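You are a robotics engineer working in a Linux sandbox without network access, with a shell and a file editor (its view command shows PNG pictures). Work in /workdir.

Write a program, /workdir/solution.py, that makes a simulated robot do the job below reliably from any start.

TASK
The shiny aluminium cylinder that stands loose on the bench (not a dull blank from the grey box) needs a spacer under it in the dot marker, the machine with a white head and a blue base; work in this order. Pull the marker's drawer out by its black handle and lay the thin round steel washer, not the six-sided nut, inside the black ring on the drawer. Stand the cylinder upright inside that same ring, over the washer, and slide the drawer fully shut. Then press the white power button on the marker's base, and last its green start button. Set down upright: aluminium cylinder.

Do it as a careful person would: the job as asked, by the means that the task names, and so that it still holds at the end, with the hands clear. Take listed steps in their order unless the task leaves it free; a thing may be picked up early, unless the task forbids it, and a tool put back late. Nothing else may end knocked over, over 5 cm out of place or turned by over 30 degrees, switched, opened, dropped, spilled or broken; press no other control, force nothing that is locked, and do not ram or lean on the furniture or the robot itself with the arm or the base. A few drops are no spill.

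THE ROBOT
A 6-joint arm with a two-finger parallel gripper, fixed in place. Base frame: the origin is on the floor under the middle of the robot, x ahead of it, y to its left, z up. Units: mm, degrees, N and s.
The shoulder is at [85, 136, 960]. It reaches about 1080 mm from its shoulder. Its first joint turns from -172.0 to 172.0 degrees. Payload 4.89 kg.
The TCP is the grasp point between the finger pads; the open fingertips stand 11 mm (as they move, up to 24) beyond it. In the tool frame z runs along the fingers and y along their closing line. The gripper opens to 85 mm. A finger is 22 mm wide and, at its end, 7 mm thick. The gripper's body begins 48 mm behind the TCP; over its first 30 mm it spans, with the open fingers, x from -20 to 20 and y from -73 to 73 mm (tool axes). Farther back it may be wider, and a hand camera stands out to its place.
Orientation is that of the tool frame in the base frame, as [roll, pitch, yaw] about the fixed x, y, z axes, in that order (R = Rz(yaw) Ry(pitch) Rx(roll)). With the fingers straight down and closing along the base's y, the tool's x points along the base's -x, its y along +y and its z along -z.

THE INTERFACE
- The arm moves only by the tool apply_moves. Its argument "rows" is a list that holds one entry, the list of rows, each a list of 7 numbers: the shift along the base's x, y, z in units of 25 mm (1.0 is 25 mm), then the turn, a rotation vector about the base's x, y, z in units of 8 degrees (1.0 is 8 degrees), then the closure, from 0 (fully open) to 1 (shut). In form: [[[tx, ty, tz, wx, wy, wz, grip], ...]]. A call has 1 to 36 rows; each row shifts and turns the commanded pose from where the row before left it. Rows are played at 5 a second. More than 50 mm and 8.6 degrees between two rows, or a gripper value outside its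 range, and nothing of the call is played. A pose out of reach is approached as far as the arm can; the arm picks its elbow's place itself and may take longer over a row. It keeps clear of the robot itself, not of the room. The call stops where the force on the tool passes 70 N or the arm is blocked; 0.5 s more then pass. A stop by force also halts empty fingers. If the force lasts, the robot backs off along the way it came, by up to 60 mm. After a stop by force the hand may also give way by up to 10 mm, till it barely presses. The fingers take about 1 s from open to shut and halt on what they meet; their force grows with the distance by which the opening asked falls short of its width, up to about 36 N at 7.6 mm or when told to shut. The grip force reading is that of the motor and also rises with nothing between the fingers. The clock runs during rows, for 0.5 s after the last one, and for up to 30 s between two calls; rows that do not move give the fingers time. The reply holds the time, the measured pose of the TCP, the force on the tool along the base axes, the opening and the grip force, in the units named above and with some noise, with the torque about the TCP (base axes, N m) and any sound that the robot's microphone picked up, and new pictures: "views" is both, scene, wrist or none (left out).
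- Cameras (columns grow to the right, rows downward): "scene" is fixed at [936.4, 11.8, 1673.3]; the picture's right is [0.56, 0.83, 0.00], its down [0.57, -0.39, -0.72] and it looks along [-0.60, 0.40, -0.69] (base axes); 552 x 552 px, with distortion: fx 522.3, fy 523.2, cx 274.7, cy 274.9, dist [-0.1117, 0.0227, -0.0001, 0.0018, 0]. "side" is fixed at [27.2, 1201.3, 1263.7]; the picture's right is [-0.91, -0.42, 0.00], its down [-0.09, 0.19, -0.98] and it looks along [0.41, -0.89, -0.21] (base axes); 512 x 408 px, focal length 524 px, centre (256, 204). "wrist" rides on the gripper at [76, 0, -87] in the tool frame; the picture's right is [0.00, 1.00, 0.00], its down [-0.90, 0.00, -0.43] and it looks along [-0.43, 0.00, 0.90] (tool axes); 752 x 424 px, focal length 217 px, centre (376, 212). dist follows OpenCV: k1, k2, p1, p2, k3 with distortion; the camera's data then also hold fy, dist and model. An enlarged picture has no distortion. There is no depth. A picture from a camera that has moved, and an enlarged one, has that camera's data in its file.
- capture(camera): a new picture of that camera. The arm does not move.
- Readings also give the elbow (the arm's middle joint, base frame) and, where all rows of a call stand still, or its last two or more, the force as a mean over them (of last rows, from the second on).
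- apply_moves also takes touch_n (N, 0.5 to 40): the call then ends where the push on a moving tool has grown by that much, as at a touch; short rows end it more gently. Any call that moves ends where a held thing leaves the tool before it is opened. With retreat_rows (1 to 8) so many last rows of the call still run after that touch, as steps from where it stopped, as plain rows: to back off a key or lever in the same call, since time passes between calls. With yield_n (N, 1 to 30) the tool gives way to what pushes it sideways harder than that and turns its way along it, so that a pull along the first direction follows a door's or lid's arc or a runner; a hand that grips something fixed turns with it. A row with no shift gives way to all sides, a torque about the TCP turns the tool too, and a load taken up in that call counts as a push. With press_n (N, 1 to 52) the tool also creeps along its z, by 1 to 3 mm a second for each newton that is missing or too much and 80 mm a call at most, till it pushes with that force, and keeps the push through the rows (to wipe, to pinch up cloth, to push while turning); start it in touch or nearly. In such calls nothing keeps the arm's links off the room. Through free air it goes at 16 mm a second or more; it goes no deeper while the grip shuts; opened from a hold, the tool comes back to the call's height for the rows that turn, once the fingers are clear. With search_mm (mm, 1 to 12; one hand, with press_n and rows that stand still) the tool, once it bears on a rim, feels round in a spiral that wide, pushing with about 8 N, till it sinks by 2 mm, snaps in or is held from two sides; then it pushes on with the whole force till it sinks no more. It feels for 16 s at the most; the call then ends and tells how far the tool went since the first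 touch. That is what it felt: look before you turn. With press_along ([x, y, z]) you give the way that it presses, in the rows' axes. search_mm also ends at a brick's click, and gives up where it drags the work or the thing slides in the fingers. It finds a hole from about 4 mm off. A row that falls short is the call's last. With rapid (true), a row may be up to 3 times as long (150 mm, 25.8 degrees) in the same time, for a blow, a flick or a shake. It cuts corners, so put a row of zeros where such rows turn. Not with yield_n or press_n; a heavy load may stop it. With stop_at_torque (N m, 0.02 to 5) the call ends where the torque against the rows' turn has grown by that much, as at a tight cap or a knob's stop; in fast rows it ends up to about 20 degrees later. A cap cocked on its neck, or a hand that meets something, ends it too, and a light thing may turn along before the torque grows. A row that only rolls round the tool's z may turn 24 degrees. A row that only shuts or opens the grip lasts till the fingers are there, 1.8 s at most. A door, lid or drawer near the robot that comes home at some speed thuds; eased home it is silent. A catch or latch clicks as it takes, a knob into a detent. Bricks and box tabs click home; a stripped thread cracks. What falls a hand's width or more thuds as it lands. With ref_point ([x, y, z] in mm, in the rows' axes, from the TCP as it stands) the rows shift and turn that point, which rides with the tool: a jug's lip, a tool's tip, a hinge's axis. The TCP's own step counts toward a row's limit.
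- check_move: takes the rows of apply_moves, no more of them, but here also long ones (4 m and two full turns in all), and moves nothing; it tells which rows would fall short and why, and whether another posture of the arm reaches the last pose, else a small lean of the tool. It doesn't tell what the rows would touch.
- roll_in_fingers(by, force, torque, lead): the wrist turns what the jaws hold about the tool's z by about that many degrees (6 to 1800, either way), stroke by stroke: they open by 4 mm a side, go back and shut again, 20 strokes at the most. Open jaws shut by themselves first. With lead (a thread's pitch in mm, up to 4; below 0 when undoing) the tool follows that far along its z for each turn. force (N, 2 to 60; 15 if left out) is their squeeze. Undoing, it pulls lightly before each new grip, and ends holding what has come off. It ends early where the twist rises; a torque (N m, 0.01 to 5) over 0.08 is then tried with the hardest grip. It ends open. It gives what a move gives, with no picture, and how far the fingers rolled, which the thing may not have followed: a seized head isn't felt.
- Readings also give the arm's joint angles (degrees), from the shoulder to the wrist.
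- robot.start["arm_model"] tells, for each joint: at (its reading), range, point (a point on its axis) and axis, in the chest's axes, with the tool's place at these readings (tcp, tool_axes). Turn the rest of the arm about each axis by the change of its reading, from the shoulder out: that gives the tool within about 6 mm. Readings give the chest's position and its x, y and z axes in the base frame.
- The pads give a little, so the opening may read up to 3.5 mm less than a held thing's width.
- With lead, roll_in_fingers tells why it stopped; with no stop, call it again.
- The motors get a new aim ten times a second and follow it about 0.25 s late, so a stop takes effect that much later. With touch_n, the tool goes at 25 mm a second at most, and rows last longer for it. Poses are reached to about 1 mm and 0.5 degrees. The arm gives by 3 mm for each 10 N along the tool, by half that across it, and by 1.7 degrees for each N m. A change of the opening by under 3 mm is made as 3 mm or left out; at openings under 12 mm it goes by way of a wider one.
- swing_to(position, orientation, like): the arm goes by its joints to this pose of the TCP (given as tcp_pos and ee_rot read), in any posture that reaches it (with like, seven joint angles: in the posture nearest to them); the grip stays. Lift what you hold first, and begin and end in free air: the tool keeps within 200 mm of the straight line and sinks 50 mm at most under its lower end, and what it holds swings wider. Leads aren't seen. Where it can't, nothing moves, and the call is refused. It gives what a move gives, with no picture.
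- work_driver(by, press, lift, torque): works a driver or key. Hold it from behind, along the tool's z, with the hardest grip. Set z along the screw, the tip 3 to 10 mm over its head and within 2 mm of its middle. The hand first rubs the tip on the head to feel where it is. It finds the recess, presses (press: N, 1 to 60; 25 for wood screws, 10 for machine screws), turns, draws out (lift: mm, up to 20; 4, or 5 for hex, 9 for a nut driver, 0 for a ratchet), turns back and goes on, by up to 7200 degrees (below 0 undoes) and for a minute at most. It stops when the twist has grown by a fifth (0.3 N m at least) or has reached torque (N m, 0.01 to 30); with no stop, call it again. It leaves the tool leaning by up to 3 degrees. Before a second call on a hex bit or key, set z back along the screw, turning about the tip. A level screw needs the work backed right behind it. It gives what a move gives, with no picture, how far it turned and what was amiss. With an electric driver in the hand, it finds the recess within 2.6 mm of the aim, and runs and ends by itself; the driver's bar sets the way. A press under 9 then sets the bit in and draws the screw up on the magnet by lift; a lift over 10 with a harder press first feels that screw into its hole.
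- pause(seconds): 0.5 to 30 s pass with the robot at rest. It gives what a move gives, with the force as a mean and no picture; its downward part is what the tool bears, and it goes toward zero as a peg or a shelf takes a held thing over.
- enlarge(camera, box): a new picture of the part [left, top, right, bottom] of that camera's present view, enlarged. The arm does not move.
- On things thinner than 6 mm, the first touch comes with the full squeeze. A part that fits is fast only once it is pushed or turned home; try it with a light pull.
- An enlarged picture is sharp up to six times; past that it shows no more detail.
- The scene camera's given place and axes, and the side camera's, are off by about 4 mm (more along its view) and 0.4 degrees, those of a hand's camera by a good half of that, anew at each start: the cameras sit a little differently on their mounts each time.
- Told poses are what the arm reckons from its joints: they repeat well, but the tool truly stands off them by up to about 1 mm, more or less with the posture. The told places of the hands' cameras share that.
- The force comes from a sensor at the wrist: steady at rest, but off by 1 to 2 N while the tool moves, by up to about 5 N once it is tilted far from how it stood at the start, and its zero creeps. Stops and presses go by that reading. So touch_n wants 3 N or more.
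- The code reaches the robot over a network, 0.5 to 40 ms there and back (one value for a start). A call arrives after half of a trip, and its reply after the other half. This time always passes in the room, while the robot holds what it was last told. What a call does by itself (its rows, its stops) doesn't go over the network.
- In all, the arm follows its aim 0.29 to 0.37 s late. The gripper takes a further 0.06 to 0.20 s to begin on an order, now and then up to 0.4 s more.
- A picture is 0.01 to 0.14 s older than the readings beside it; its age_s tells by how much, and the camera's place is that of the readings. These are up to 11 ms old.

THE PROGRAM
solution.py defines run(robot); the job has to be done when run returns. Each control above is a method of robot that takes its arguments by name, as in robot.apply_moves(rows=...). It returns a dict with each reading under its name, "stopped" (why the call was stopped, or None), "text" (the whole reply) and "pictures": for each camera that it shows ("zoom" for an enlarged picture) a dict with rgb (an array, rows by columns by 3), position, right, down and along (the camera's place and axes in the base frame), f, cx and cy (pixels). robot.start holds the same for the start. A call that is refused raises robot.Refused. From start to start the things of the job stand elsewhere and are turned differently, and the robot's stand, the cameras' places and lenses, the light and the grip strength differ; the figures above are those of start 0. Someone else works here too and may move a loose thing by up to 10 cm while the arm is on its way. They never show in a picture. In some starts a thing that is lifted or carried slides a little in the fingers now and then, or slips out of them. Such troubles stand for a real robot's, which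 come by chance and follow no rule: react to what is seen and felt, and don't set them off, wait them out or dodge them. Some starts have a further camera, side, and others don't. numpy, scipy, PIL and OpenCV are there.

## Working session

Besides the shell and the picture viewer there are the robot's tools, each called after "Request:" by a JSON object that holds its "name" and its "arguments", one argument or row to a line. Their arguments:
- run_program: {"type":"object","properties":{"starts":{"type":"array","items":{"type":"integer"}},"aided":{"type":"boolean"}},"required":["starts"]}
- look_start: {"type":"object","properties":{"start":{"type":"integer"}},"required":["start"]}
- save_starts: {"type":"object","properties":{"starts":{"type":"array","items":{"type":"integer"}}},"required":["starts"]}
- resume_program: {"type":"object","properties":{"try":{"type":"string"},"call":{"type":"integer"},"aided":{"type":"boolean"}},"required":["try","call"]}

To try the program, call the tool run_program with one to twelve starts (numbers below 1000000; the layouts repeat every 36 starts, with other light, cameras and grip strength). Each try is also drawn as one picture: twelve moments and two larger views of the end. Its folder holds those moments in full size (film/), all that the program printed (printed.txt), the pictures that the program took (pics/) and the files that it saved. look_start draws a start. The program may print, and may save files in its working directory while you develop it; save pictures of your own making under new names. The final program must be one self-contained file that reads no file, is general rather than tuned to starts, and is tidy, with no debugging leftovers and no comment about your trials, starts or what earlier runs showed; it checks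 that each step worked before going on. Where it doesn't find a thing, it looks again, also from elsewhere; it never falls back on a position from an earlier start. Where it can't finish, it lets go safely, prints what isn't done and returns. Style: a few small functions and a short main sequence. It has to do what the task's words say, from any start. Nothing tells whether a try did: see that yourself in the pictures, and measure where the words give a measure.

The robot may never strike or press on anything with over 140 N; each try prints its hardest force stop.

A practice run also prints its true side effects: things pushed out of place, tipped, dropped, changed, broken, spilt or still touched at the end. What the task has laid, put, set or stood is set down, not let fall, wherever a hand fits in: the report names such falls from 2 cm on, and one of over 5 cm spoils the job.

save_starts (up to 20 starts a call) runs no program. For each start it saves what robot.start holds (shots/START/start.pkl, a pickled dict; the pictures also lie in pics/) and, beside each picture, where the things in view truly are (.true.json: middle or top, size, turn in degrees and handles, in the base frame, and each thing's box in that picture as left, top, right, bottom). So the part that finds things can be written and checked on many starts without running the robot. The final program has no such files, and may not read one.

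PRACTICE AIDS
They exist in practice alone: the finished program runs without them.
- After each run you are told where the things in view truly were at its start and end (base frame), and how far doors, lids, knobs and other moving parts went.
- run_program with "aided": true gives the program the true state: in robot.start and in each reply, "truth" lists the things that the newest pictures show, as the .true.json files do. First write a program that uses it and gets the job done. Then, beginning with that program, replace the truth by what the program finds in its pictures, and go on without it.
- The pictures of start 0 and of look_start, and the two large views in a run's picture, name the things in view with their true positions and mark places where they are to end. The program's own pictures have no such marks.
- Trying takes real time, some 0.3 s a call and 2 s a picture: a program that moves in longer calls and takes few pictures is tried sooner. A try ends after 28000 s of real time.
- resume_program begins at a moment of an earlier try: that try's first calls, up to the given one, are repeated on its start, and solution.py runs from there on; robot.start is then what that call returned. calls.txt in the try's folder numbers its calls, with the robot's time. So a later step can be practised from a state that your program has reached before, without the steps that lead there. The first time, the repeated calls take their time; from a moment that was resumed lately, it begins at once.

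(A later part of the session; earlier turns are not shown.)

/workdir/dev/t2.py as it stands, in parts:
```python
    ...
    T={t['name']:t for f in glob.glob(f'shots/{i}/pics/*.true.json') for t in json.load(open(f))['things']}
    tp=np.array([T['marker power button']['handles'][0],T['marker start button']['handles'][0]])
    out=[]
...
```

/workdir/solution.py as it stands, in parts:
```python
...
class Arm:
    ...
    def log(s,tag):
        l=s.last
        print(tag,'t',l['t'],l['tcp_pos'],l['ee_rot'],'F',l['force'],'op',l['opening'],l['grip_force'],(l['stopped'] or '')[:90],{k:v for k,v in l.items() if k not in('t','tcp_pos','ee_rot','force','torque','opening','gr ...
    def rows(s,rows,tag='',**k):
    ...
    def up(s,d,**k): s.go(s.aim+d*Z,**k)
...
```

View /workdir/view/a.png

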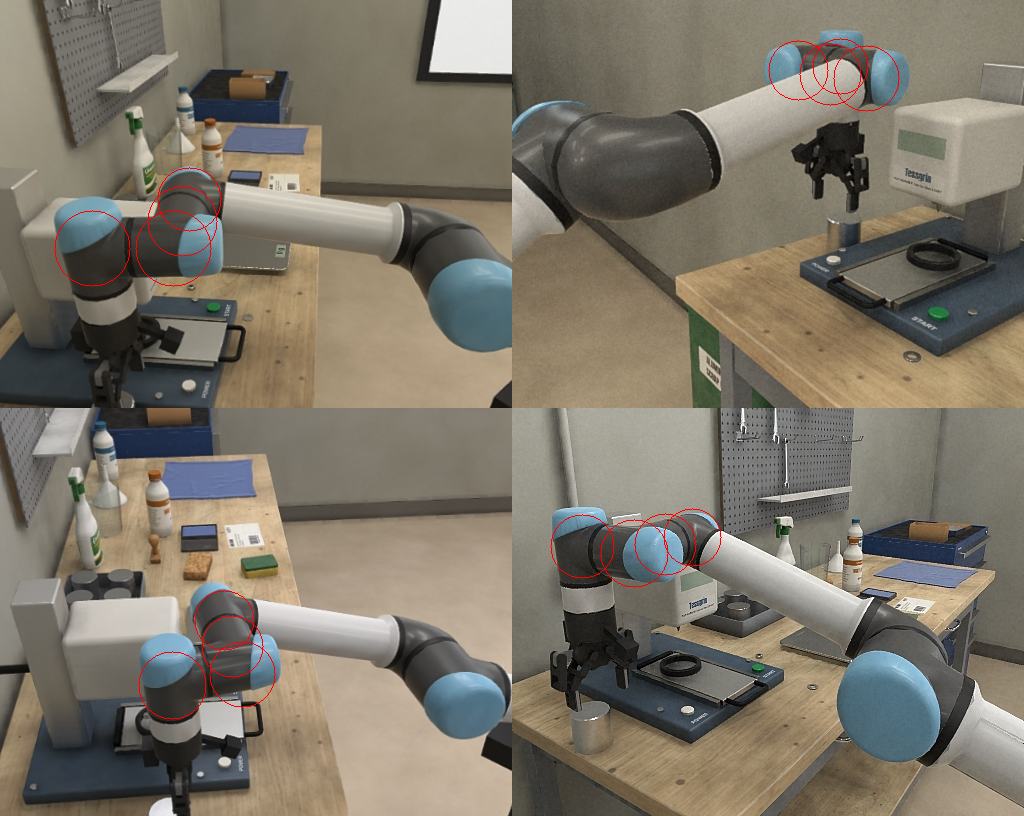

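```bash
cd /workdir; cat > main.py <<'E'
"""Load the dot marker with the washer and the aluminium cylinder, then switch it on and start it.

All places are in the marker's frame, which is measured at the beginning: the origin lies on the
drawer in the middle of the ring (drawer shut), x points into the machine, y to its left and z up.
"""
from collections import namedtuple

import cv2
import numpy as np
from scipy.optimize import least_squares
from scipy.signal import fftconvolve
from scipy.spatial.transform import Rotation

Thing = namedtuple("Thing", "name width height rims opening grip_depth side")
WASHER = Thing("washer", 24.0, 2.5, (12.0, 6.5), 36.0, -21.0, -1)
CYLINDER = Thing("cylinder", 65.0, 68.0, (32.3,), 85.0, 19.0, 1)

# The marker's dimensions (mm). A block is x from, x to, half width and top.
Button = namedtuple("Button", "name top radius")
POWER = Button("power button", np.array([-125.0, 110.0, -5.0]), 12.0)
START = Button("start button", np.array([-125.0, -110.0, -5.0]), 14.0)
LAMP = np.array([-85.0, 110.0, -19.0])
HANDLE = np.array([-200.0, 0.0, -4.0])
BENCH, TRAVEL, RING_RADIUS, RING_TOP = -44.0, 160.0, 45.0, 12.0
BASE = (-170, 270, 145, -19)
OPEN_DRAWER = (-325, -85, 55, 0)
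OBSTACLES = [(-170, 270, 145, -14), (-160, 75, 68, 0), (-365, -85, 55, 0), (-62, 270, 70, 260)]

UP = np.array([0.0, 0.0, 1.0])
AISLE_X, CRUISE_Z = -230.0, 110.0


class Unfinished(Exception):
    """The job can't go on."""


def turn(degrees):
    return Rotation.from_euler("z", degrees, degrees=True)


def attitude(heading, lean):
    """Fingers down, the camera looking along heading, the wrist leaning back over the camera."""
    return turn(heading) * Rotation.from_euler("y", 180 - lean, degrees=True)


def tip_reach(opening):
    """How far the fingertips stand beyond the TCP."""
    return np.interp(opening, [0, 24, 36, 43, 59, 85], [23.8, 23.5, 22.6, 21.7, 18.8, 10.6])


def with_z(point, z):
    return np.array([point[0], point[1], z], float)


class Hand:
    """The gripper and its camera, worked in a frame that can be moved onto the marker."""

    def __init__(self, robot):
        self.robot, self.state = robot, robot.start
        self.origin, self.frame, self.mount_error = np.zeros(3), turn(0), np.zeros(6)
        self.heading, self.lean, self.opening = self.state["ee_rot"][2] % 360 - 180, 0.0, 85.0

    def rebase(self, origin, yaw):
        self.origin, self.frame = self.origin + self.frame.apply(origin), self.frame * turn(yaw)
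        self.heading -= yaw

    def local(self, point):
        return self.frame.inv().apply(np.asarray(point, float) - self.origin)

    @property
    def pos(self):
        return self.local(self.state["tcp_pos"])

    def rows_to(self, target, heading, lean, step):
        shift = self.frame.apply(target - self.pos)
        swing = abs(heading - self.heading) + abs(lean - self.lean)
        count = int(min(35, max(np.linalg.norm(shift) / step, swing / 7.5) + 1))
        rows, before = [], Rotation.from_euler("xyz", self.state["ee_rot"], degrees=True)
        for angles in np.linspace([self.heading, self.lean], [heading, lean], count + 1)[1:]:
            after = self.frame * attitude(*angles)
            rows.append([*shift / count / 25, *(after * before.inv()).as_rotvec(degrees=True) / 8])
            before = after
        return rows

    def play(self, rows, **options):
        rows = [[float(value) for value in [*row, 1 - self.opening / 85]] for row in rows]
        self.state = self.robot.apply_moves(rows=[rows], **options)
        return not self.state["stopped"]

    def move(self, target, heading=None, lean=None, step=40, **options):
        """Go straight to target, step mm a row; False if the move was stopped."""
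        heading, lean = self.heading if heading is None else heading, self.lean if lean is None else lean
        rows = self.rows_to(np.asarray(target, float), heading, lean, step)
        self.heading, self.lean = heading, lean
        return self.play(rows + [[0] * 6], **options)

    def go(self, target, heading=None, lean=None):
        """A move through free air, which has to get there."""
        if not self.move(target, heading, lean):
            raise Unfinished("the arm was stopped: " + self.state["stopped"])

    def travel(self, target, heading=0, lean=0):
        """Go over the things on the bench, and round the marker's head by the aisle in front of it."""
        height = max(CRUISE_Z, target[2])
        if self.pos[2] < CRUISE_Z - 30:
            self.go(with_z(self.pos, CRUISE_Z - 30))
        if np.linalg.norm((target - self.pos)[:2]) > 60:
            for x, y, _ in (self.pos, target):
                if x > AISLE_X + 85:
                    self.go([AISLE_X, y, height], heading, lean)
        if target[2] < CRUISE_Z - 30:
            self.go(with_z(target, CRUISE_Z - 30), heading, lean)
        self.go(target, heading, lean)

    def reaches(self, target, heading, lean):
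        rows = [[*map(float, row), 0.0] for row in self.rows_to(target, heading, lean, 40)]
        return "would fall short" not in self.robot.check_move(rows=[rows])["text"]

    def feel_down(self, z, force=4):
        """Sink to about z and gently on until something is touched; the TCP's height there."""
        if self.pos[2] < z + 8 or self.move(with_z(self.pos, z + 6), step=5, touch_n=force + 3):
            self.move(with_z(self.pos, z - 6), step=1.5, touch_n=force)
        return self.pos[2]

    def set_opening(self, opening):
        self.opening = opening
        self.play([[0] * 6] * 3)

    def holds(self, width):
        return self.opening == 0 and width - 4.5 < self.state["opening"] < width + 3.5

    def adopt(self, picture):
        """A picture without distortion, with its camera's corrected place in the hand's frame."""
        if picture.get("dist") is not None:
            lens, ideal = (np.array([[picture["f"], 0, picture["cx"]], [0, fy, picture["cy"]], [0, 0, 1]])
                           for fy in (picture["fy"], picture["f"]))
            picture = dict(picture, rgb=cv2.undistort(picture["rgb"], lens, np.array(picture["dist"]), None, ideal))
        axes = {name: self.frame.inv().apply(picture[name]) for name in ("right", "down", "along")}
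        return remounted(dict(picture, position=self.local(picture["position"]), **axes), self.mount_error)

    def look(self):
        return self.adopt(self.robot.capture(camera="wrist")["pictures"]["wrist"])

    def zoom(self, picture, point, radius):
        """An enlarged view of a point that the latest picture shows."""
        middle = project(picture, point)
        half = picture["f"] * radius / ((point - picture["position"]) @ picture["along"]) * np.array([1.7, 1])
        box = np.clip([middle - half, middle + half], 0, picture["rgb"].shape[1::-1])
        return self.adopt(self.robot.enlarge(camera="wrist", box=box.astype(int).ravel().tolist())["pictures"]["zoom"])


# ---------------------------------------------------------------- pictures

def remounted(picture, error):
    """The picture with its camera shifted (mm) and turned (degrees) along its own axes."""
    axes = np.column_stack([picture["right"], picture["down"], picture["along"]])
    right, down, along = (axes @ Rotation.from_rotvec(error[3:], degrees=True).as_matrix()).T
    return dict(picture, position=picture["position"] + axes @ error[:3], right=right, down=down, along=along)


def project(picture, points):
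    rays = np.asarray(points, float) - picture["position"]
    scale = picture["f"] / np.maximum(rays @ picture["along"], 1e-3)
    return np.stack([picture["cx"] + scale * (rays @ picture["right"]),
                     picture["cy"] + scale * (rays @ picture["down"])], -1)


def at_height(picture, pixel, z):
    ray = (picture["f"] * picture["along"] + (pixel[0] - picture["cx"]) * picture["right"]
           + (pixel[1] - picture["cy"]) * picture["down"])
    return picture["position"] + ray * (z - picture["position"][2]) / ray[2]


def plan_view(picture, centre, half, grain):
    """The level square round centre as seen from straight above, and the place of each of its pixels."""
    steps = np.arange(-round(half / grain), round(half / grain) + 1) * grain
    points = centre + np.stack([*np.meshgrid(steps, steps), np.zeros((len(steps), len(steps)))], -1)
    pixels = (project(picture, points) - 0.5).astype(np.float32)
    view = cv2.remap(picture["rgb"], pixels, None, cv2.INTER_CUBIC, borderMode=cv2.BORDER_REPLICATE)
    return view.astype(np.float32), points


def find_circles(picture, centre, half, radii, grain, faint=1.0):
    """(score, middle) of level concentric circles within half of centre, best first.

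    The score, at most 1, tells how well the picture's edges run along the circles, whichever side is brighter.
    """
    reach = int(max(radii) / grain) + 3
    view, points = plan_view(picture, centre, half + (reach + 1) * grain, grain)
    lab = cv2.GaussianBlur(cv2.cvtColor(view / 255, cv2.COLOR_RGB2Lab), (0, 0), 1.2) * [1, 2, 2]
    slope = np.gradient(lab, axis=1) + 1j * np.gradient(lab, axis=0)
    edges = (slope ** 2).sum(-1) / ((np.abs(slope) ** 2).sum(-1) + faint ** 2)
    steps = np.arange(-reach, reach + 1)
    offsets = steps[None] + 1j * steps[:, None]
    rims = [np.exp(-0.5 * (np.abs(offsets) - radius / grain) ** 2) for radius in radii]
    pattern = np.mean([rim / rim.sum() for rim in rims], 0) * np.exp(-2j * np.angle(offsets))
    score = fftconvolve(edges, pattern, "valid").real.astype(np.float32)
    peaks = (score == cv2.dilate(score, np.ones((9, 9)))) & (score > 0.2)
    found = []
    for row, col in np.argwhere(peaks[1:-1, 1:-1]) + 1:
        shift = [(c - a) / (4 * b - 2 * a - 2 * c + 1e-9)
                 for a, b, c in (score[row, col - 1:col + 2], score[row - 1:row + 2, col])]
        found.append((score[row, col], points[row + reach, col + reach] + grain * np.array([*shift, 0])))
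    return sorted(found, key=lambda item: -item[0])


def best_circle(picture, centre, half, radii, least, grain=0.5, faint=1.0):
    found = find_circles(picture, centre, half, radii, grain, faint)
    return found[0][1] if found and found[0][0] > least else None


def is_wood(view):
    red, _, blue = cv2.split(cv2.GaussianBlur(view, (0, 0), 1))
    return red - blue > 0.1 * (red + blue)


def spots_on(mask, ground):
    """Middle and area of the compact patches of mask that are surrounded by ground."""
    count, labels, stats, middles = cv2.connectedComponentsWithStats(mask.astype(np.uint8))
    for label in range(1, count):
        left, top, width, height, area = stats[label]
        if max(20, 0.5 * width * height) < area < 4000:
            window = np.s_[max(top - 6, 0):top + height + 6, max(left - 6, 0):left + width + 6]
            gap = cv2.distanceTransform((labels[window] != label).astype(np.uint8), cv2.DIST_L2, 3)
            if ground[window][(gap > 2) & (gap < 5)].mean() > 0.4:
                yield middles[label] + 0.5, area


def marker_from_spots(picture, spots):
    """(misfit of their sizes, origin, yaw) if the two spots were the power and the start button."""
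    eye = picture["position"][2]
    apart = np.linalg.norm(np.subtract(*(at_height(picture, pixel, eye - 1) for pixel, _ in spots)))
    z = eye - np.linalg.norm(POWER.top - START.top) / max(apart, 1e-6)
    tops, misfit = [], 0.0
    for (pixel, area), button in zip(spots, (POWER, START)):
        top, right, below = (at_height(picture, pixel + step, z) for step in ([0, 0], [1, 0], [0, 1]))
        misfit += abs(np.log(area * np.linalg.norm(np.cross(right - top, below - top)) / (3.8 * button.radius ** 2)))
        tops.append(top)
    left = tops[0] - tops[1]
    yaw = np.degrees(np.arctan2(-left[0], left[1]))
    return misfit, tops[0] - turn(yaw).apply(POWER.top), yaw


def marker_in(pictures):
    """Origin and yaw of the marker, from a white and a green button on a blue base; None if there are none."""
    fits = []
    for picture in pictures:
        red, green, blue = cv2.split(cv2.GaussianBlur(picture["rgb"].astype(np.float32), (0, 0), 0.7))
        base = (blue > 1.12 * red) & (blue > green) & (blue > 25)
        for start in spots_on((green > 1.5 * red) & (green > 1.25 * blue), base):
            x, y = start[0].astype(int)
            near = np.s_[max(y - 45, 0):y + 45, max(x - 45, 0):x + 45]
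            bright = green > 1.7 * np.median(green[near][base[near]])
            fits += [marker_from_spots(picture, (power, start)) for power in spots_on(bright, base)]
    best = min(fits, key=lambda fit: fit[0], default=None)
    return best[1:] if best and best[0] < 0.7 else None


def drawer_travel(picture, expected):
    """How far the drawer is out, from the dark bar of its handle; None if the bar isn't seen near there."""
    view, points = plan_view(picture, HANDLE - [expected, 0, 0], 45, 0.5)
    across = np.median(view[50:-50].mean(-1), 0)
    bar = np.convolve(across, np.ones(17) / 17, "same")
    contrast = np.minimum(across[:-32], across[32:]) / (bar[16:-16] + 5)
    best = contrast.argmax() + 16
    dark = np.flatnonzero(across[best - 14:best + 15] < 1.5 * bar[best] + 8) + best - 14
    return HANDLE[0] - points[0, dark, 0].mean() if contrast.max() > 1.6 else None


def lamp_is_lit(picture):
    view, points = plan_view(picture, LAMP, 14, 1)
    distance = np.linalg.norm(points - LAMP, axis=-1)
    return np.median(view[distance < 4, 1]) > 1.6 * np.median(view[distance > 10, 1])


# ---------------------------------------------------------------- finding the marker

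def find_marker(hand):
    """Move the hand's frame onto the marker, turning the camera round until it is seen."""
    found, ahead = marker_in(map(hand.adopt, hand.robot.start["pictures"].values())), hand.heading
    for swing in (40, 70, 20, 110, -40, -80):
        if found is None:
            hand.go(hand.pos, ahead + swing)
            found = marker_in([hand.look()])
    if found is None:
        raise Unfinished("the marker was not found")
    hand.rebase(*found)
    for x in (AISLE_X, AISLE_X + 30, AISLE_X - 40):
        hand.go([x, 0, 250], 0)
        found = marker_in([hand.look()])
        if found is not None:
            return hand.rebase(*found)
    raise Unfinished("the marker is not where it seemed to be")


def calibrate(hand):
    """Fit the marker's place and the camera's mounting to a touch on the drawer and views of the buttons."""
    sightings = []
    for place, heading, buttons in (([AISLE_X, 0, 250], 0, (POWER, START)), ([-180, -100, 125], -90, (START,)),
                                    ([-180, 100, 125], 90, (POWER,)), ([-150, 0, 125], 0, (POWER, START))):
        hand.go(place, heading)
        picture = hand.look()
        for button in buttons:
            top = best_circle(picture, button.top, 16, [button.radius], 0.55, faint=3)
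            if top is None:
                raise Unfinished(f"the {button.name} was not found")
            sightings.append((picture, project(picture, top), button.top))
    hand.opening = 30
    hand.go([-150, 0, 55])
    hand.move([-150, 0, 5], step=2, touch_n=4)
    level = hand.pos[2] - tip_reach(30)

    def misses(p):
        seen = [at_height(remounted(picture, p[3:]), pixel, level + top[2]) - with_z(p, level) - turn(p[2]).apply(top)
                for picture, pixel, top in sightings]
        return np.concatenate([np.ravel(seen) / 0.4, p[3:6] / 2.5, p[6:] / 0.25])

    fit = least_squares(misses, np.zeros(9))
    if np.abs(fit.fun).max() > 5:
        raise Unfinished("the views of the marker don't agree")
    hand.rebase(with_z(fit.x, level), fit.x[2])
    hand.mount_error = fit.x[3:]


# ---------------------------------------------------------------- finding and taking loose things

def level_under(point):
    """Height of the surface that a loose thing rests on at this place, with the drawer open."""
    for near, far, half, top in (OPEN_DRAWER, BASE):
        if near < point[0] < far and abs(point[1]) < half:
            return top
    return BENCH


def candidates(picture, thing):
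    """Tops of what may be the thing, on the bench or on the marker, best first."""
    found = []
    for level, half in ((BENCH, 420), (BASE[3], 200), (OPEN_DRAWER[3], 200)):
        circles = find_circles(picture, np.array([-150, 0, level + thing.height]), half, thing.rims, 1.0)
        found += [(score, top) for score, top in circles if score > 0.6 and level_under(top) == level]
    return [top for _, top in sorted(found, key=lambda item: -item[0])]


def confirm(picture, thing, guess, half):
    """The thing's top in a close view; None if it isn't there, or sits in a box rather than on the wood."""
    top = best_circle(picture, guess, half, thing.rims, 0.68)
    if top is not None and level_under(top) == BENCH:
        view, points = plan_view(picture, with_z(top, BENCH), thing.width / 2 + 15, 1)
        rays = (points - with_z(top, BENCH))[..., :2]
        before = (np.linalg.norm(rays, axis=-1) > thing.width / 2 + 3) & (rays @ (picture["position"] - top)[:2] > 0)
        if is_wood(view)[before].mean() < 0.3:
            return None
    return top


def locate(hand, thing):
    """The thing's top and a close picture of it, looking from several places until it is found."""
    for x, y, z in ((-230, 170, 170), (-150, 260, 200), (-230, 0, 250), (-330, 120, 150), (-230, -170, 170)):
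        hand.opening = 85
        hand.travel(np.array([x, y * thing.side, z]))
        for guess in candidates(hand.look(), thing)[:3]:
            viewpoint = with_z(guess, max(guess[2] + 75, 90)) - [40, 0, 0]
            if clearance(hand, viewpoint, 0, 0, 85) > 5 and hand.reaches(viewpoint, 0, 0):
                hand.travel(viewpoint)
                picture = hand.look()
                top = confirm(picture, thing, guess, 25)
                if top is not None:
                    return top, picture
    raise Unfinished(f"the {thing.name} was not found")


def clearance(hand, tcp, heading, lean, opening, clutter=()):
    """Least gap between the marker or the clutter and balls that cover the hand and the wrist."""
    tool, tip = attitude(heading, lean), tip_reach(opening)
    balls = [(x, side * (opening / 2 + out), z, radius) for side in (-1, 1) for x in (-7, 7)
             for out, z, radius in ((3.5, tip - 4, 4), (6, tip - 20, 7), (14, -20, 14))]
    balls += [(0, -53, -62, 22), (0, 53, -62, 22), (80, 0, -90, 26), (-40, 0, -88, 26), (0, 0, -140, 45)]
    balls = np.array(balls, float)
    centres, radii = tcp + tool.apply(balls[:, :3]), balls[:, 3]
    wrist, outward = tcp + tool.apply([0, 0, -242]), with_z(tcp - hand.local([0, 0, 0]), 0)
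    right = turn(-99).apply(outward / np.linalg.norm(outward))
    back = np.cross(tool.apply(UP), right)
    joints = wrist + 100 * back / np.linalg.norm(back) + np.outer([0, 70, 145], right)
    centres, radii = np.vstack([centres, joints]), np.r_[radii, 45, 45, 45]
    blocks = OBSTACLES
    x, y, z = centres.T
    gaps = [np.linalg.norm(np.maximum([np.maximum(near - x, x - far), np.abs(y) - half, z - top], 0), axis=0) - radii
            for near, far, half, top in blocks]
    if len(clutter):
        low = z < BENCH + 35
        gaps.append(np.linalg.norm(centres[low, None, :2] - clutter[None, :, :2], axis=-1).min(1) - radii[low])
    return np.concatenate(gaps).min()


def choose_grasp(hand, thing, top, picture):
    """The heading and lean that leave the most room round the hand and are in reach."""
    tcp, clutter = top - thing.grip_depth * UP, ()
    if thing is WASHER and level_under(top) == BENCH:
        view, points = plan_view(picture, top, 48, 1.5)
        clutter = points[~is_wood(view) & (np.linalg.norm(points - top, axis=-1) > thing.width / 2 + 4)]
    poses = [(heading, lean) for heading in range(-90, 91, 15) for lean in ((0, 20) if thing is CYLINDER else (0,))]

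    def merit(pose):
        return min(clearance(hand, tcp, *pose, thing.opening, clutter), 14) - abs(pose[0]) / 60 - pose[1] / 5

    for pose in sorted(poses, key=merit, reverse=True):
        if hand.reaches(with_z(top, top[2] + 45), *pose):
            return pose
    raise Unfinished(f"the {thing.name} is out of reach")


def pick_up(hand, thing):
    """Grip the thing after a last look from just above it; False if it has gone or wasn't caught."""
    top, picture = locate(hand, thing)
    heading, lean = choose_grasp(hand, thing, top, picture)
    hand.opening = thing.opening
    hand.go(with_z(hand.pos, max(top[2] + 60, 60)), heading, lean)
    hand.go(with_z(top, max(top[2] + 35, 50)))
    top = best_circle(hand.look(), top, 12, thing.rims, 0.55)
    if top is None:
        return False
    hand.go(with_z(top, hand.pos[2]))
    if thing is WASHER:
        floor = top[2] - thing.height + tip_reach(thing.opening)
        arrived = abs(hand.feel_down(floor) - floor) < 1.8
        hand.move(hand.pos + 0.8 * UP)
    else:
        arrived = hand.move(top - thing.grip_depth * UP, step=5, touch_n=7)
    if arrived:
        hand.set_opening(0)
    if not hand.holds(thing.width):
        let_go(hand, thing.opening)
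    return hand.holds(thing.width)


def let_go(hand, opening):
    hand.set_opening(opening)
    hand.go(with_z(hand.pos, max(hand.pos[2] + 20, min(hand.pos[2] + 60, CRUISE_Z))))


def carry_to_ring(hand, thing, nest):
    """Carry the thing low round the base, then up beside the drawer and over the ring; False if it slips out."""
    start, level = hand.pos, level_under(hand.pos)
    radius, side = thing.width / 2 + 25, np.sign(hand.pos[1])
    low, high = start[2] + 22, start[2] - level + RING_TOP + 12
    path = [with_z(start, high)]
    if level == BENCH:
        front, beside = BASE[0] - radius, side * (OPEN_DRAWER[2] + radius)
        path = [with_z(start, low), [front, side * max(abs(start[1]), BASE[2] + radius), low]][:1 + (start[0] > front and abs(start[1]) > BASE[2])]
        if abs(start[1]) > abs(beside):
            path.append([front, beside, low])
        path.append(with_z(path[-1], high))
    for place in path:
        if not (hand.move(place, step=20) and hand.holds(thing.width)):
            return False
    return hand.move(with_z(nest, high), 0, step=20) and hand.holds(thing.width)


# ---------------------------------------------------------------- the steps of the job

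def look_at_handle(hand, expected):
    hand.opening = 30
    for y in (0, -25, 25):
        hand.travel(HANDLE + [-expected, y, 75], 90)
        travel = drawer_travel(hand.look(), expected)
        if travel is not None:
            return travel
    raise Unfinished("the drawer's handle was not found")


def slide_drawer(hand, start, goal):
    """Take the handle and ease the drawer from about start to its stop at goal."""
    travel = look_at_handle(hand, start)
    for _ in range(3):
        grasp, way = HANDLE + [-travel, 0, 12], np.array([np.sign(start - goal), 0, 0])
        hand.go(grasp + 35 * UP)
        if hand.move(grasp, step=5, touch_n=7):
            hand.set_opening(0)
        if hand.holds(10.5):
            stop = HANDLE + [-goal, 0, 12]
            hand.move(stop - 8 * way, step=5, touch_n=30)
            hand.move(stop + 5 * way, step=1.5, touch_n=10)
        reached = HANDLE[0] - hand.pos[0]
        let_go(hand, 30)
        travel = look_at_handle(hand, reached)
        if abs(travel - goal) < 2:
            return
    raise Unfinished("the drawer does not slide to its stop")


def inspect_ring(hand):
    """The ring's middle on the open drawer, and an enlarged picture of it."""
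    for x in (-TRAVEL, -TRAVEL - 30):
        hand.opening = 85
        hand.travel(np.array([x, 0, 95]))
        picture = hand.zoom(hand.look(), np.array([-TRAVEL, 0, 0]), 65)
        ring = best_circle(picture, np.array([-TRAVEL, 0, RING_TOP]), 20, [RING_RADIUS], 0.5)
        if ring is not None:
            return np.array([ring[0], 0, 0]), picture
    raise Unfinished("the ring was not found")


def lay_washer(hand):
    """Lay the washer in the middle of the ring; returns that middle."""
    nest = np.array([-TRAVEL, 0, 0])
    for _ in range(6):
        if not pick_up(hand, WASHER):
            continue
        if carry_to_ring(hand, WASHER, nest):
            hand.move(with_z(nest, hand.pos[2]))
            hand.feel_down(tip_reach(WASHER.width))
        let_go(hand, 34)
        nest, picture = inspect_ring(hand)
        top = best_circle(picture, nest + WASHER.height * UP, 24, WASHER.rims, 0.3, grain=0.3, faint=0.5)
        if top is not None and np.linalg.norm((top - nest)[:2]) < 6:
            return nest
    raise Unfinished("the washer is not in the ring")


def held_top(hand):
    """Where the top of the held cylinder is, as seen from the hand's camera."""
    picture = hand.look()
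    fits = [found[0] for rise in np.arange(2, 28, 1.0)
            if (found := find_circles(picture, hand.pos + rise * UP, 16, CYLINDER.rims, 0.6))]
    return max(fits, key=lambda fit: fit[0], default=(0, None))


def stand_cylinder(hand, nest):
    seated = nest + (WASHER.height + CYLINDER.height) * UP
    for _ in range(6):
        if not pick_up(hand, CYLINDER):
            continue
        hand.note("held", held_top(hand), hand.pos)
        if carry_to_ring(hand, CYLINDER, nest):
            hand.note("held", held_top(hand), hand.pos)
            hand.move(with_z(nest, hand.pos[2]))
            hand.feel_down(seated[2] - CYLINDER.grip_depth, force=9)
        let_go(hand, 85)
        hand.travel(nest + 125 * UP)
        top = best_circle(hand.look(), seated, 15, CYLINDER.rims, 0.6)
        hand.note("seated", top, seated)
        if top is not None and np.linalg.norm(top - seated) < 4.5:
            return
    raise Unfinished("the cylinder is not in the ring")


def press(hand, button):
    """Push the button to the end of its stroke with the shut fingers; True if it clicked."""
    hand.opening, contact = 0, button.top + tip_reach(0) * UP
    hand.travel(contact + 25 * UP)
    hand.move(contact + 3 * UP, step=5, touch_n=7)
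    rows = hand.rows_to(contact - 7 * UP, 0, 0, 1.2)
    hand.play(rows + [[0, 0, 0.4, 0, 0, 0]] * 3, touch_n=8, retreat_rows=3)
    return "click" in hand.state.get("heard", "")


def switch_on(hand):
    for _ in range(3):
        press(hand, POWER)
        hand.opening = 85
        hand.travel(POWER.top + [0, 0, 90])
        if lamp_is_lit(hand.look()):
            return
    raise Unfinished("the marker's lamp does not light")


def start_marking(hand):
    if not any(press(hand, START) for _ in range(3)):
        raise Unfinished("the start button does not click")


def run(robot):
    hand = Hand(robot)
    try:
        find_marker(hand)
        calibrate(hand)
        slide_drawer(hand, 0, TRAVEL)
        nest = lay_washer(hand)
        stand_cylinder(hand, nest)
        slide_drawer(hand, TRAVEL, 0)
        switch_on(hand)
        start_marking(hand)
        hand.travel(np.array([AISLE_X - 50, 0, 200]))
        print("Done.")
    except (Unfinished, robot.Refused) as reason:
        print("Not done:", reason)
E
cat > dev/footer.py <<'E'


# ---- development logger
import sys as _sys, time as _time, traceback as _tb, pickle as _pk
_LOG = open("log.txt", "w")
np.set_printoptions(precision=1, suppress=True, linewidth=250)
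def _w(*a): print(*a, file=_LOG, flush=True)
Hand.note = lambda self, *a: _w("   NOTE", *a)
_H = []
_init = Hand.__init__
def _i(self, robot): _init(self, robot); _H.append(self)
Hand.__init__ = _i
class _Proxy:
    def __init__(s, r): s.r = r; s.start = r.start; s.Refused = r.Refused; s.n = 0; s.seen = {}
    def __getattr__(s, name):
        def call(**k):
            s.n += 1
            f = _sys._getframe(1); st = []
            while f and f.f_code.co_name != "run":
                st.append(f.f_code.co_name); f = f.f_back
            who = ">".join(x for x in st[::-1] if x not in ("play", "move", "go", "_run"))
            rep = getattr(s.r, name)(**k); h = _H[0]
            if name in ("apply_moves", "pause"):
                _w(s.n, who, "t%.0f" % rep["t"], h.local(rep["tcp_pos"]), "h%.0f l%.0f" % (h.heading, h.lean), "F", rep["force"], "op", rep["opening"], rep.get("heard", ""), (rep["stopped"] or "").replace("the force on the tool changed by as much as was asked; the commanded pose now lies on the row's line, as far along as the tool got", "touch")[:160])
            elif name == "check_move": _w(s.n, who, "check", rep["text"][:40])
            else:
                _w(s.n, who, name)
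                _pk.dump(dict({x: y for x, y in h.adopt(list(rep["pictures"].values())[0]).items() if x != "rgb"}, who=who, tcp=h.pos, heading=h.heading, lean=h.lean,
                              truth={t["name"]: dict(t, local=h.local(t.get("centre", t.get("top")))) for t in rep.get("truth") or []}), open("%03d.pkl" % s.n, "wb"))
            for t in rep.get("truth") or []:
                if t["name"] in ("washer", "turned aluminium part", "marker drawer", "nut"):
                    key = (tuple(t["centre"]), t.get("tilt"))
                    if s.seen.get(t["name"]) != key:
                        s.seen[t["name"]] = key; c = h.local(t["centre"])
                        _w("      TRUE", t["name"], c, "tilt", t.get("tilt"), t.get("now", ""), "rel", c - (h.local(rep["tcp_pos"]) if "tcp_pos" in rep else h.pos))
            return rep
        return call
def _wrap(name):
    f = globals()[name]
    def g(*a, **k):
        r = f(*a, **k); _w("   =", name, r[0] if name in ("locate", "inspect_ring") else r[:3] if name == "candidates" else r); return r
    g.__code__ = g.__code__.replace(co_name="go")
    globals()[name] = g
for _n in ("marker_in", "drawer_travel", "candidates", "confirm", "choose_grasp", "best_circle", "lamp_is_lit", "inspect_ring", "press"):
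    if _n in globals(): _wrap(_n)
_run = run
_run.__code__ = _run.__code__.replace(co_name="_run")
def run(robot):
    t = _time.process_time()
    try: _run(_Proxy(robot))
    except Exception: _w(_tb.format_exc()); print("CRASH", _tb.format_exc()[-300:])
    _w("cpu", _time.process_time() - t, "mount", _H[0].mount_error)
E
cat main.py dev/footer.py > solution.py; python3 -c "import ast;ast.parse(open('solution.py').read())"
```

```text
(no output)
```

Request:
{"name": "run_program", "arguments": {
  "starts": [0,6,14,18],
  "aided": true
}}

```text
start 0: the program ran to its end; ended at 215 s after 145 calls; force stops 0; side effects: none; picture: runs/005_start0/film.png
truly, at the start (base frame, mm): marker drawer middle [566.0, 594.0, 939.0], slid to 0.0 (shut 0.0, open 160.0); washer middle [593.0, 309.0, 901.0], turned 61.0 degrees; marker nest top [601.0, 629.0, 944.0], turned 45.0 degrees; turned aluminium part middle [243.0, 621.0, 934.0], turned 131.0 degrees; marker power button middle [435.0, 619.0, 935.0], slid to -0.0 (shut 0.0, open 4.0); marker start button middle [591.0, 463.0, 935.0], slid to -0.0 (shut 0.0, open 4.0); bench scale tare button middle [735.0, 148.0, 919.0], slid to -0.0 (shut 0.0, open 2.0)
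truly, at the end (base frame, mm): marker drawer middle [566.0, 594.0, 939.0], slid to 0.0 (shut 0.0, open 160.0); washer middle [601.0, 628.0, 945.0], turned 52.0 degrees; marker nest top [601.0, 629.0, 944.0], turned 45.0 degrees; turned aluminium part middle [603.0, 631.0, 981.0], turned 131.0 degrees; marker power button middle [435.0, 619.0, 935.0], slid to -0.0 (shut 0.0, open 4.0); marker start button middle [591.0, 463.0, 935.0], slid to -0.0 (shut 0.0, open 4.0); marking stylus middle [601.0, 629.0, 1052.0], slid to -0.0 (shut 0.0, open 24.0); nut middle [628.0, 345.0, 904.0], turned 45.0 degrees
truly, parts that move: marker drawer slides from 0 (shut) to 160 (open) mm: 0 at the start, 0 to 160 on the way, 0 at the end; marker power button slides from 0 (shut) to 4 (open) mm: -0 at the start, -0 to -0 on the way, -0 at the end; marker start button slides from 0 (shut) to 4 (open) mm: -0 at the start, -0 to -0 on the way, -0 at the end; bench scale tare button slides from 0 (shut) to 2 (open) mm: -0 at the start, -0 to -0 on the way, -0 at the end; marking stylus slides from 0 (shut) to 24 (open) mm: -0 at the start, -0 to 15.5 on the way, -0 at the end
Done.

start 6: the program ran to its end; ended at 169 s after 110 calls; force stops 0; side effects: none; picture: runs/005_start6/film.png
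truly, at the start (base frame, mm): marker drawer middle [601.0, 629.0, 939.0], slid to 0.0 (shut 0.0, open 160.0); washer middle [627.0, 291.0, 901.0], turned 3.0 degrees; marker nest top [637.0, 665.0, 944.0], turned 45.0 degrees; turned aluminium part middle [388.0, 551.0, 934.0], turned -134.0 degrees; marker power button middle [470.0, 654.0, 935.0], slid to -0.0 (shut 0.0, open 4.0); marker start button middle [626.0, 498.0, 935.0], slid to -0.0 (shut 0.0, open 4.0)
truly, at the end (base frame, mm): marker drawer middle [601.0, 629.0, 939.0], slid to 0.0 (shut 0.0, open 160.0); washer middle [636.0, 664.0, 945.0], turned 2.0 degrees; marker nest top [637.0, 665.0, 944.0], turned 45.0 degrees; turned aluminium part middle [637.0, 664.0, 981.0], turned -59.0 degrees; marker power button middle [470.0, 654.0, 935.0], slid to -0.0 (shut 0.0, open 4.0); marker start button middle [626.0, 498.0, 935.0], slid to -0.0 (shut 0.0, open 4.0); nut middle [758.0, 475.0, 904.0], turned 45.0 degrees
truly, parts that move: marker drawer slides from 0 (shut) to 160 (open) mm: 0 at the start, 0 to 160 on the way, 0 at the end; marker power button slides from 0 (shut) to 4 (open) mm: -0 at the start, -0 to -0 on the way, -0 at the end; marker start button slides from 0 (shut) to 4 (open) mm: -0 at the start, -0 to -0 on the way, -0 at the end; bench scale tare button slides from 0 (shut) to 2 (open) mm: -0 at the start, -0 to -0 on the way, -0 at the end; marking stylus slides from 0 (shut) to 24 (open) mm: -0 at the start, -0 to 15.5 on the way, -0 at the end
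Done.

start 14: the program ran to its end; ended at 177 s after 113 calls; force stops 0; side effects: none; picture: runs/005_start14/film.png
truly, at the start (base frame, mm): marker drawer middle [601.0, 629.0, 939.0], slid to 0.0 (shut 0.0, open 160.0); washer middle [588.0, 438.0, 901.0], turned 82.0 degrees; marker nest top [637.0, 665.0, 944.0], turned 45.0 degrees; turned aluminium part middle [484.0, 781.0, 934.0], turned 48.0 degrees; marker power button middle [470.0, 654.0, 935.0], slid to -0.0 (shut 0.0, open 4.0); marker start button middle [626.0, 498.0, 935.0], slid to -0.0 (shut 0.0, open 4.0)
truly, at the end (base frame, mm): marker drawer middle [601.0, 629.0, 939.0], slid to 0.0 (shut 0.0, open 160.0); washer middle [636.0, 663.0, 945.0], turned 83.0 degrees; marker nest top [637.0, 665.0, 944.0], turned 45.0 degrees; turned aluminium part middle [638.0, 666.0, 981.0], turned 108.0 degrees; marker power button middle [470.0, 654.0, 935.0], slid to -0.0 (shut 0.0, open 4.0); marker start button middle [626.0, 498.0, 935.0], slid to -0.0 (shut 0.0, open 4.0); marking stylus middle [637.0, 665.0, 1052.0], slid to -0.0 (shut 0.0, open 24.0); nut middle [757.0, 474.0, 904.0], turned 45.0 degrees; left side bench drawer middle [688.0, 411.0, 777.0], slid to 0.0 (shut 0.0, open 425.0)
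truly, parts that move: marker drawer slides from 0 (shut) to 160 (open) mm: 0 at the start, 0 to 160 on the way, 0 at the end; marker power button slides from 0 (shut) to 4 (open) mm: -0 at the start, -0 to -0 on the way, -0 at the end; marker start button slides from 0 (shut) to 4 (open) mm: -0 at the start, -0 to -0 on the way, -0 at the end; marking stylus slides from 0 (shut) to 24 (open) mm: -0 at the start, -0 to 15.5 on the way, -0 at the end; left side bench drawer slides from 0 (shut) to 425 (open) mm: 0 at the start, 0 to 0 on the way, 0 at the end; bench scale tare button slides from 0 (shut) to 2 (open) mm: -0 at the start, -0 to -0 on the way, -0 at the end
Done.

start 18: the program ran to its end; ended at 219 s after 167 calls; force stops 0; side effects: none; picture: runs/005_start18/film.png
truly, at the start (base frame, mm): marker drawer middle [601.0, 629.0, 939.0], slid to 0.0 (shut 0.0, open 160.0); washer middle [584.0, 385.0, 901.0], turned 139.0 degrees; marker nest top [637.0, 665.0, 944.0], turned 45.0 degrees; turned aluminium part middle [445.0, 818.0, 934.0], turned 134.0 degrees; marker power button middle [470.0, 654.0, 935.0], slid to -0.0 (shut 0.0, open 4.0); marker start button middle [626.0, 498.0, 935.0], slid to -0.0 (shut 0.0, open 4.0)
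truly, at the end (base frame, mm): marker drawer middle [601.0, 629.0, 939.0], slid to 0.0 (shut 0.0, open 160.0); washer middle [637.0, 664.0, 945.0], turned 138.0 degrees; marker nest top [637.0, 665.0, 944.0], turned 45.0 degrees; turned aluminium part middle [636.0, 665.0, 981.0], turned 137.0 degrees; marker power button middle [470.0, 654.0, 935.0], slid to -0.0 (shut 0.0, open 4.0); marker start button middle [626.0, 498.0, 935.0], slid to -0.0 (shut 0.0, open 4.0); nut middle [758.0, 475.0, 904.0], turned 45.0 degrees; left side bench drawer middle [688.0, 411.0, 777.0], slid to 0.0 (shut 0.0, open 425.0)
truly, parts that move: marker drawer slides from 0 (shut) to 160 (open) mm: 0 at the start, 0 to 160 on the way, 0 at the end; marker power button slides from 0 (shut) to 4 (open) mm: -0 at the start, -0 to -0 on the way, -0 at the end; marker start button slides from 0 (shut) to 4 (open) mm: -0 at the start, -0 to -0 on the way, -0 at the end; marking stylus slides from 0 (shut) to 24 (open) mm: -0 at the start, -0 to 15.5 on the way, -0 at the end; left side bench drawer slides from 0 (shut) to 425 (open) mm: 0 at the start, 0 to 0 on the way, 0 at the end; bench scale tare button slides from 0 (shut) to 2 (open) mm: -0 at the start, -0 to -0 on the way, -0 at the end
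Done.
```

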